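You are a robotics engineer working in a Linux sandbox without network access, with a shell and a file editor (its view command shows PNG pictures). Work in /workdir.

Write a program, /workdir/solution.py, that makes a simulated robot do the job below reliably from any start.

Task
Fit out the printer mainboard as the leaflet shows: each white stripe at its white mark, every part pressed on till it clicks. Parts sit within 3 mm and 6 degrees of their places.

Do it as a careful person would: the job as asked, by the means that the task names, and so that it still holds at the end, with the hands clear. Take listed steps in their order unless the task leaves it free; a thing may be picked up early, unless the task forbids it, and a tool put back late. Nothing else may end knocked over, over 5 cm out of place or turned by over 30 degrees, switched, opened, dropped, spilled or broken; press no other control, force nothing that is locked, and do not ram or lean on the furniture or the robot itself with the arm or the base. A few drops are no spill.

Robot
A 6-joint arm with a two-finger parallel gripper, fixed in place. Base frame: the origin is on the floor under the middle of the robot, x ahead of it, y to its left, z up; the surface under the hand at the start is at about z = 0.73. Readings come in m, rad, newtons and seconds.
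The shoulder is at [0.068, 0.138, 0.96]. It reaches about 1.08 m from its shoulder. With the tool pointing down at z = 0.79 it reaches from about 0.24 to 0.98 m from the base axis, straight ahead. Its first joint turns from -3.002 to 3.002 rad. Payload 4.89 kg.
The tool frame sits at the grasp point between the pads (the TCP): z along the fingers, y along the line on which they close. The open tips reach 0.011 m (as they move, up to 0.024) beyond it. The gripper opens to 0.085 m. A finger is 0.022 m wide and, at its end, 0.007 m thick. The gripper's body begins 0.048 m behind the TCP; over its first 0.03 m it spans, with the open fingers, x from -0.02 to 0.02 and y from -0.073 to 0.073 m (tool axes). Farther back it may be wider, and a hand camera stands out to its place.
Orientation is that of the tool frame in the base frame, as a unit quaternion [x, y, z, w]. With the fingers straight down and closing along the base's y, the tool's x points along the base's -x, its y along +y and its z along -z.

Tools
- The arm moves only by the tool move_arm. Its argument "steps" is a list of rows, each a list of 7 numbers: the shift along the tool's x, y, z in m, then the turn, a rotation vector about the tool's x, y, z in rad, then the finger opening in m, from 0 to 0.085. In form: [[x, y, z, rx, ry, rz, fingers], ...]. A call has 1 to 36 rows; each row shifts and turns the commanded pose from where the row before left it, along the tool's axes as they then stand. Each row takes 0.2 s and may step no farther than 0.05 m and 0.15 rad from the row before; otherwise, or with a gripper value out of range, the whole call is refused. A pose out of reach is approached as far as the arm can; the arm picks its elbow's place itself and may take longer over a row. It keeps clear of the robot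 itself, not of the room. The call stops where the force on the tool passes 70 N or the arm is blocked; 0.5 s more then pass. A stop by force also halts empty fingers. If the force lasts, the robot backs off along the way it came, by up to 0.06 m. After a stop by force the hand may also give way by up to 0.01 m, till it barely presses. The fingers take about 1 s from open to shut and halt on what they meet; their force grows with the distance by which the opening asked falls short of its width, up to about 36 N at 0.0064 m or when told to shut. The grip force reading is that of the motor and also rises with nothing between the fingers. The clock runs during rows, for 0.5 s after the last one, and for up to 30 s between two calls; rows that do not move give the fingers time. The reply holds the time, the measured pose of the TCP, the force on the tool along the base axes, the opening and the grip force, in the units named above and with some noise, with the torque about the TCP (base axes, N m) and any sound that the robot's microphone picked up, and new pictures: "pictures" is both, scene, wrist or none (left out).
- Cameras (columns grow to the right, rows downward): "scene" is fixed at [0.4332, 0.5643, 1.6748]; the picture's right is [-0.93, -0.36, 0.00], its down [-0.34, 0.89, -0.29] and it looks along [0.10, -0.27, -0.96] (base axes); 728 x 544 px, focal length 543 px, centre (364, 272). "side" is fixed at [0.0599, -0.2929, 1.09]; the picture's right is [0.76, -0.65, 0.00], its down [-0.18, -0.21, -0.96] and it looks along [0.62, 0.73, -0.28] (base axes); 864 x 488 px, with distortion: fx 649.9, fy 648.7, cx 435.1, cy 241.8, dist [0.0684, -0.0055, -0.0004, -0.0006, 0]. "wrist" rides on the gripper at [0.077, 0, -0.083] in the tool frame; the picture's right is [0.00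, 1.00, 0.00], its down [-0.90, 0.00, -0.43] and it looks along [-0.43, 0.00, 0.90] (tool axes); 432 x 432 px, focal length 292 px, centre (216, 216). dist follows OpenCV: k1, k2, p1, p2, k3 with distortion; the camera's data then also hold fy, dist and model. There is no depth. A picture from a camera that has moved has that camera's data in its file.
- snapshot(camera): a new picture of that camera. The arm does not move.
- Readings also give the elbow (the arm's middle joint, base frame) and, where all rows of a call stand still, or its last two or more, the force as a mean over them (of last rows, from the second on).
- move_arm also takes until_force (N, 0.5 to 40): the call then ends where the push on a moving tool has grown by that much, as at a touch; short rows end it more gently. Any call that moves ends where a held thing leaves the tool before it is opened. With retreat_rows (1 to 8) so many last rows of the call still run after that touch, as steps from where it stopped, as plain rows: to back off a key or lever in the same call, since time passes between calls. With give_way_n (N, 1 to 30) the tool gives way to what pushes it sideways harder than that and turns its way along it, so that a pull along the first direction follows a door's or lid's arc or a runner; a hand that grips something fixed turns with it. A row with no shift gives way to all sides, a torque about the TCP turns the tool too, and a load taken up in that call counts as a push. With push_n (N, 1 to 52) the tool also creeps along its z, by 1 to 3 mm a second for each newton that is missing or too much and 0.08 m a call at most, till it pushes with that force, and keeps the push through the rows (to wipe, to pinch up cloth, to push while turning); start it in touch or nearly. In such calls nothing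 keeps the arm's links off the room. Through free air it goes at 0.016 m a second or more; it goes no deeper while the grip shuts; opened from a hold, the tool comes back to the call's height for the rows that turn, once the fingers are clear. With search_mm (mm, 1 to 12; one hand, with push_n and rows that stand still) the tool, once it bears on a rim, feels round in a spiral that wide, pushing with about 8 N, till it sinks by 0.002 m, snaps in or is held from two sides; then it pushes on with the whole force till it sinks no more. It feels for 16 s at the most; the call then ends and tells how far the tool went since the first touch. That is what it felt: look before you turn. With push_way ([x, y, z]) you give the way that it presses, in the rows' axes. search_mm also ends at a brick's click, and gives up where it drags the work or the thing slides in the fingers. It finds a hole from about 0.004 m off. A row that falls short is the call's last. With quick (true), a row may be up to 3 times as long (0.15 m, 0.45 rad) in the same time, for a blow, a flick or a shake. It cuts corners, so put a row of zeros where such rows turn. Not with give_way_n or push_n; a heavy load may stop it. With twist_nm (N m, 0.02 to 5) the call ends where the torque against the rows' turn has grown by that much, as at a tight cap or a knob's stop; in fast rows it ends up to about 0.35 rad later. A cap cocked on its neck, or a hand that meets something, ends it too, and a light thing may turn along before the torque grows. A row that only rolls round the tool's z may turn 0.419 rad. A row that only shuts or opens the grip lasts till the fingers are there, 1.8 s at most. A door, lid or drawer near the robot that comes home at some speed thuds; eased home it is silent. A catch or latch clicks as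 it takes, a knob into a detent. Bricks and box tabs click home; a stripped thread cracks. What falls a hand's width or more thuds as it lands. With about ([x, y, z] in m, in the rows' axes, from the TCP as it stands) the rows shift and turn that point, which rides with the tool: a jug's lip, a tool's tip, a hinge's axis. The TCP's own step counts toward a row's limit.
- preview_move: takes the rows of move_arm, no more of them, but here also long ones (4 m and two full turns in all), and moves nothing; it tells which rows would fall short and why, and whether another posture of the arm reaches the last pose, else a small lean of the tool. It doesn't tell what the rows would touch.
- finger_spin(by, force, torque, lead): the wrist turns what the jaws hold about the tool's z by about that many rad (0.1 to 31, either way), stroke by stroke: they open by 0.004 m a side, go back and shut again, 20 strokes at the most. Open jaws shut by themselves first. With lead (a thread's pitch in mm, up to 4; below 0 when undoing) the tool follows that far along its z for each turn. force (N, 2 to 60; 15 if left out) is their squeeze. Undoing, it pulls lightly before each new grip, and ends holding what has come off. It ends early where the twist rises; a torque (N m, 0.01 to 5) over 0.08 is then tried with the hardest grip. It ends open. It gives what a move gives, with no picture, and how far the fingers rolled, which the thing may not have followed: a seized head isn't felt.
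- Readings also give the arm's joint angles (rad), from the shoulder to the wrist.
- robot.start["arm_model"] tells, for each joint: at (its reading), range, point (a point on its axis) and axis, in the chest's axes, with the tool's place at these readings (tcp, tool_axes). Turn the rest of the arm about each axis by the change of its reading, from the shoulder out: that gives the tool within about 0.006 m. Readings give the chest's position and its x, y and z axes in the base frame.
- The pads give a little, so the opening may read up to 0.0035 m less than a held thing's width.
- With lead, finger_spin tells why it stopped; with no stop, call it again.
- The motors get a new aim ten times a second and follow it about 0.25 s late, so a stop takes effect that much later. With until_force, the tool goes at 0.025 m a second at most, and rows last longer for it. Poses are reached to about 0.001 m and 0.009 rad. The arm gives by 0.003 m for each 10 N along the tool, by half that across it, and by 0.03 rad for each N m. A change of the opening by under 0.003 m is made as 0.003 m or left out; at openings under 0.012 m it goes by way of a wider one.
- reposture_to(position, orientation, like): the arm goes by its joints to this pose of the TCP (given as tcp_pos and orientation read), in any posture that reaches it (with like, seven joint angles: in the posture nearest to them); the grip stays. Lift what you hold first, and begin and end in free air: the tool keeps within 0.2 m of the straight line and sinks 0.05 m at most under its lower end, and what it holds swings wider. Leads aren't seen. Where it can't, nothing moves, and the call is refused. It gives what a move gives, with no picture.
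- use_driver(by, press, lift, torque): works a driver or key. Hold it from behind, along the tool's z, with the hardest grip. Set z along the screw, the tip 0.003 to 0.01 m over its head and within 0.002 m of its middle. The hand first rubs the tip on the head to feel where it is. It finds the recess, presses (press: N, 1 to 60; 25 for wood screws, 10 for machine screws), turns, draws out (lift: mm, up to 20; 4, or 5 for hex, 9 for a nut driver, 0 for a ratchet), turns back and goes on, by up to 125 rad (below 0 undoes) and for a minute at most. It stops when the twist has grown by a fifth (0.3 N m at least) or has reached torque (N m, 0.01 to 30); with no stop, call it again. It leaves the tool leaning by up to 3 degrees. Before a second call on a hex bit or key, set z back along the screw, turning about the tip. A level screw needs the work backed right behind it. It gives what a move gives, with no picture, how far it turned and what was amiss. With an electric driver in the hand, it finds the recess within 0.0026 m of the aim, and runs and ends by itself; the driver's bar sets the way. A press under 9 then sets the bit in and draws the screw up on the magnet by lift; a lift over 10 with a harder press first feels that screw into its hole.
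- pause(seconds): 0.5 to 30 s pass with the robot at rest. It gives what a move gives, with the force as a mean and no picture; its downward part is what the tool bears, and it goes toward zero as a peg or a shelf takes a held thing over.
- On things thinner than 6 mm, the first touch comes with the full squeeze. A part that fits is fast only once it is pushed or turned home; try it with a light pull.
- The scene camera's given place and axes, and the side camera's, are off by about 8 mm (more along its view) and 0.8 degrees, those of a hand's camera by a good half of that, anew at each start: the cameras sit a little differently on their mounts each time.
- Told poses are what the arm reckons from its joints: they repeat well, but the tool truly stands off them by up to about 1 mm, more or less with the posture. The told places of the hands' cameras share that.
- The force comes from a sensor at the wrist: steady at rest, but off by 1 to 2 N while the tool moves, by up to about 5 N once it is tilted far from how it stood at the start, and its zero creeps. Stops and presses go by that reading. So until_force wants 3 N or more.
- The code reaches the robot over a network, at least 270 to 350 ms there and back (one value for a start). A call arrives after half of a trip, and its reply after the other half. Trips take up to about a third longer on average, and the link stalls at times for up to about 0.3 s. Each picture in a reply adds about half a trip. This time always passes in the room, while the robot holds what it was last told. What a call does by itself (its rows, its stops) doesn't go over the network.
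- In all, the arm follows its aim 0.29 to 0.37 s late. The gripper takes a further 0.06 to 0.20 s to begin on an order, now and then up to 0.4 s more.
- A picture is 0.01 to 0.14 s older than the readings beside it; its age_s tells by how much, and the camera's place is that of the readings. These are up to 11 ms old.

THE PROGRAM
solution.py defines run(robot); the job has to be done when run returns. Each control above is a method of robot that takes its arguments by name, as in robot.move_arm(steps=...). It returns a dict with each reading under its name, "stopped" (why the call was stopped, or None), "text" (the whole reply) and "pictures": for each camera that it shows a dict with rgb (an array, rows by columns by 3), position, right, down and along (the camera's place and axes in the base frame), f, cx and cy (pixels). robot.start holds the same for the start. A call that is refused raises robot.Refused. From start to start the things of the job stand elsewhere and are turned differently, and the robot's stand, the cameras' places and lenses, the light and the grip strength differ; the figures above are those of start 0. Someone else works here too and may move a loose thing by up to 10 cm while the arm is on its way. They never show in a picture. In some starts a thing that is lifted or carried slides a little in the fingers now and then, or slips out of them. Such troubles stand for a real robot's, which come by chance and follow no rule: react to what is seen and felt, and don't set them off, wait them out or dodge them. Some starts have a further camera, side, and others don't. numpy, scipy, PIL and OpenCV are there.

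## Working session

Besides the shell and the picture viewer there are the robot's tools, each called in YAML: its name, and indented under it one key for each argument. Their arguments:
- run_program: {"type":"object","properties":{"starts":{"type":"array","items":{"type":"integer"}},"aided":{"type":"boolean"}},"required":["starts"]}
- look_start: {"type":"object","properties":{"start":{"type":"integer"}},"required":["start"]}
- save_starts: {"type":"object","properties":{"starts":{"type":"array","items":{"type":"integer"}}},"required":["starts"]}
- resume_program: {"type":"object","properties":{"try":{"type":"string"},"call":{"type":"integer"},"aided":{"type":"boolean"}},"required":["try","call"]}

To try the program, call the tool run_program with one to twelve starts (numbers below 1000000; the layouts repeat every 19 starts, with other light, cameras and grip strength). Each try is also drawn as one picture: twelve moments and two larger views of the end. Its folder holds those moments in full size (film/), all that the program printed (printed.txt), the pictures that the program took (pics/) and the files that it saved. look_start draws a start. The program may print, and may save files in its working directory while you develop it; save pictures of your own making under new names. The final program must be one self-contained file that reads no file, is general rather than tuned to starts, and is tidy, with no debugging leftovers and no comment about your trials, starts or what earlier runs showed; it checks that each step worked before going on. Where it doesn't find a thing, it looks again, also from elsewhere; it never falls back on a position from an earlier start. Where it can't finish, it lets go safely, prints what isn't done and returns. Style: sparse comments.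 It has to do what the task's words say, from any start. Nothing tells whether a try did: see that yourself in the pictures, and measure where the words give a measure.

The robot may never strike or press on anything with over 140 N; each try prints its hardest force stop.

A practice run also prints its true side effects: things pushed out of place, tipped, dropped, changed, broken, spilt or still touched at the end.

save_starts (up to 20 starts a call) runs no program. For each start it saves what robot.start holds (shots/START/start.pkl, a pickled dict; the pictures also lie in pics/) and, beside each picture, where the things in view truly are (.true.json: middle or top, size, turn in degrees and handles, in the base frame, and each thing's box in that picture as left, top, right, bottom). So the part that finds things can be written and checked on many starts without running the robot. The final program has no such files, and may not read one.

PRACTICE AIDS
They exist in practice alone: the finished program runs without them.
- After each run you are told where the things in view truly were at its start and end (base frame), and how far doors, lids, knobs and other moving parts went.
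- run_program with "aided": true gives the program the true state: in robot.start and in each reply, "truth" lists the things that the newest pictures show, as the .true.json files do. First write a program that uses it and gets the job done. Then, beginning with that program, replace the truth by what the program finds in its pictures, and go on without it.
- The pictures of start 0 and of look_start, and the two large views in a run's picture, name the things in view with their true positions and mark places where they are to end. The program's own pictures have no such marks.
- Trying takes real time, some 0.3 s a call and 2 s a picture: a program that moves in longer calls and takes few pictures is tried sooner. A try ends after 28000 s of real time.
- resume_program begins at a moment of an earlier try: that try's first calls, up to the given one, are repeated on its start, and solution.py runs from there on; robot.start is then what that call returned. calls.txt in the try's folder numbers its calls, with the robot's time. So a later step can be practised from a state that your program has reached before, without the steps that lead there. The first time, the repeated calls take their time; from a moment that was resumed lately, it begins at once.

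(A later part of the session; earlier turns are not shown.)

View /workdir/runs/031_start598341/film.png

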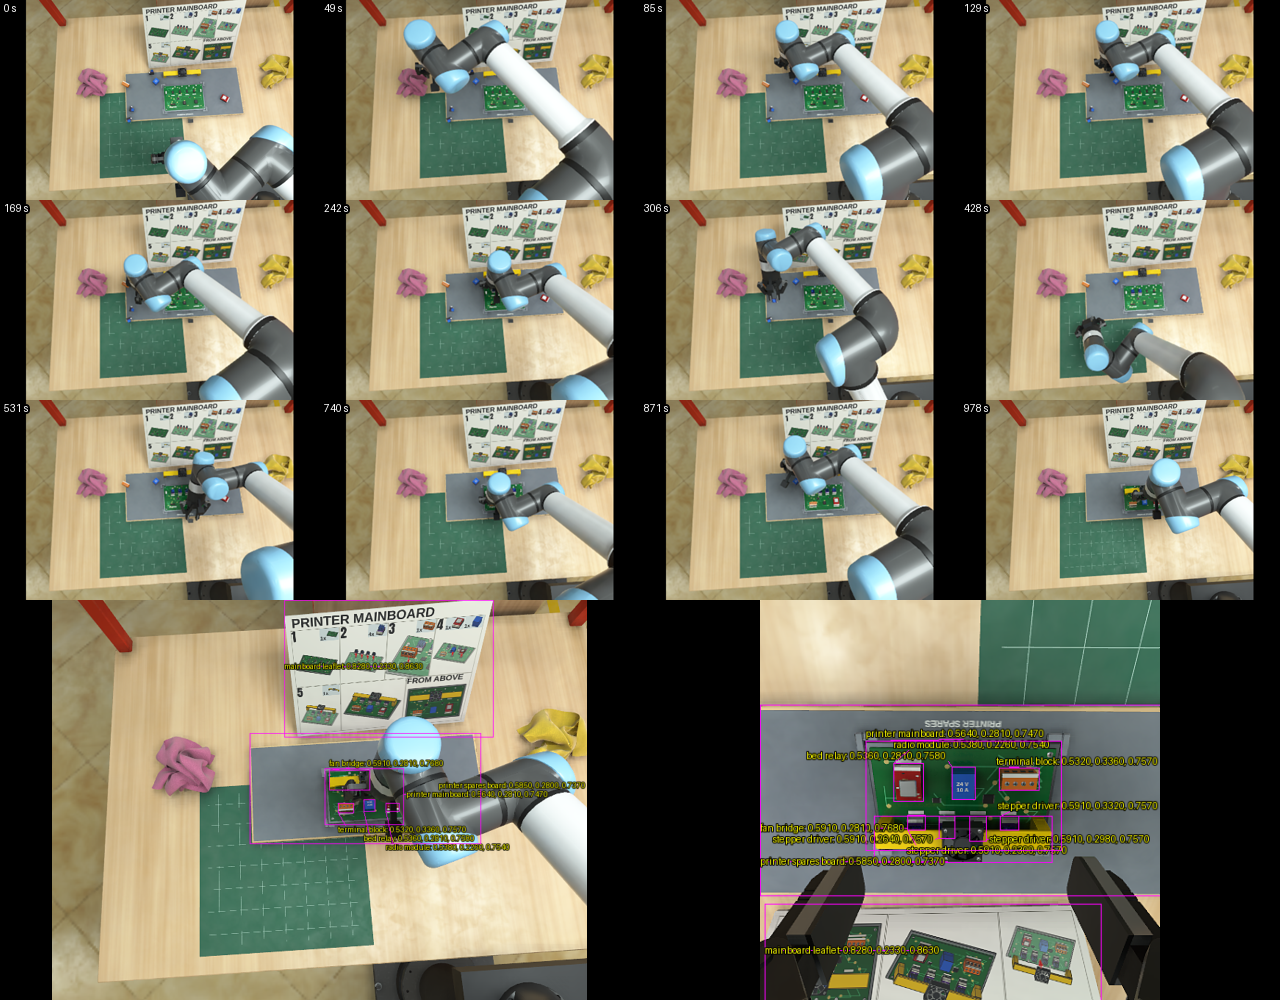

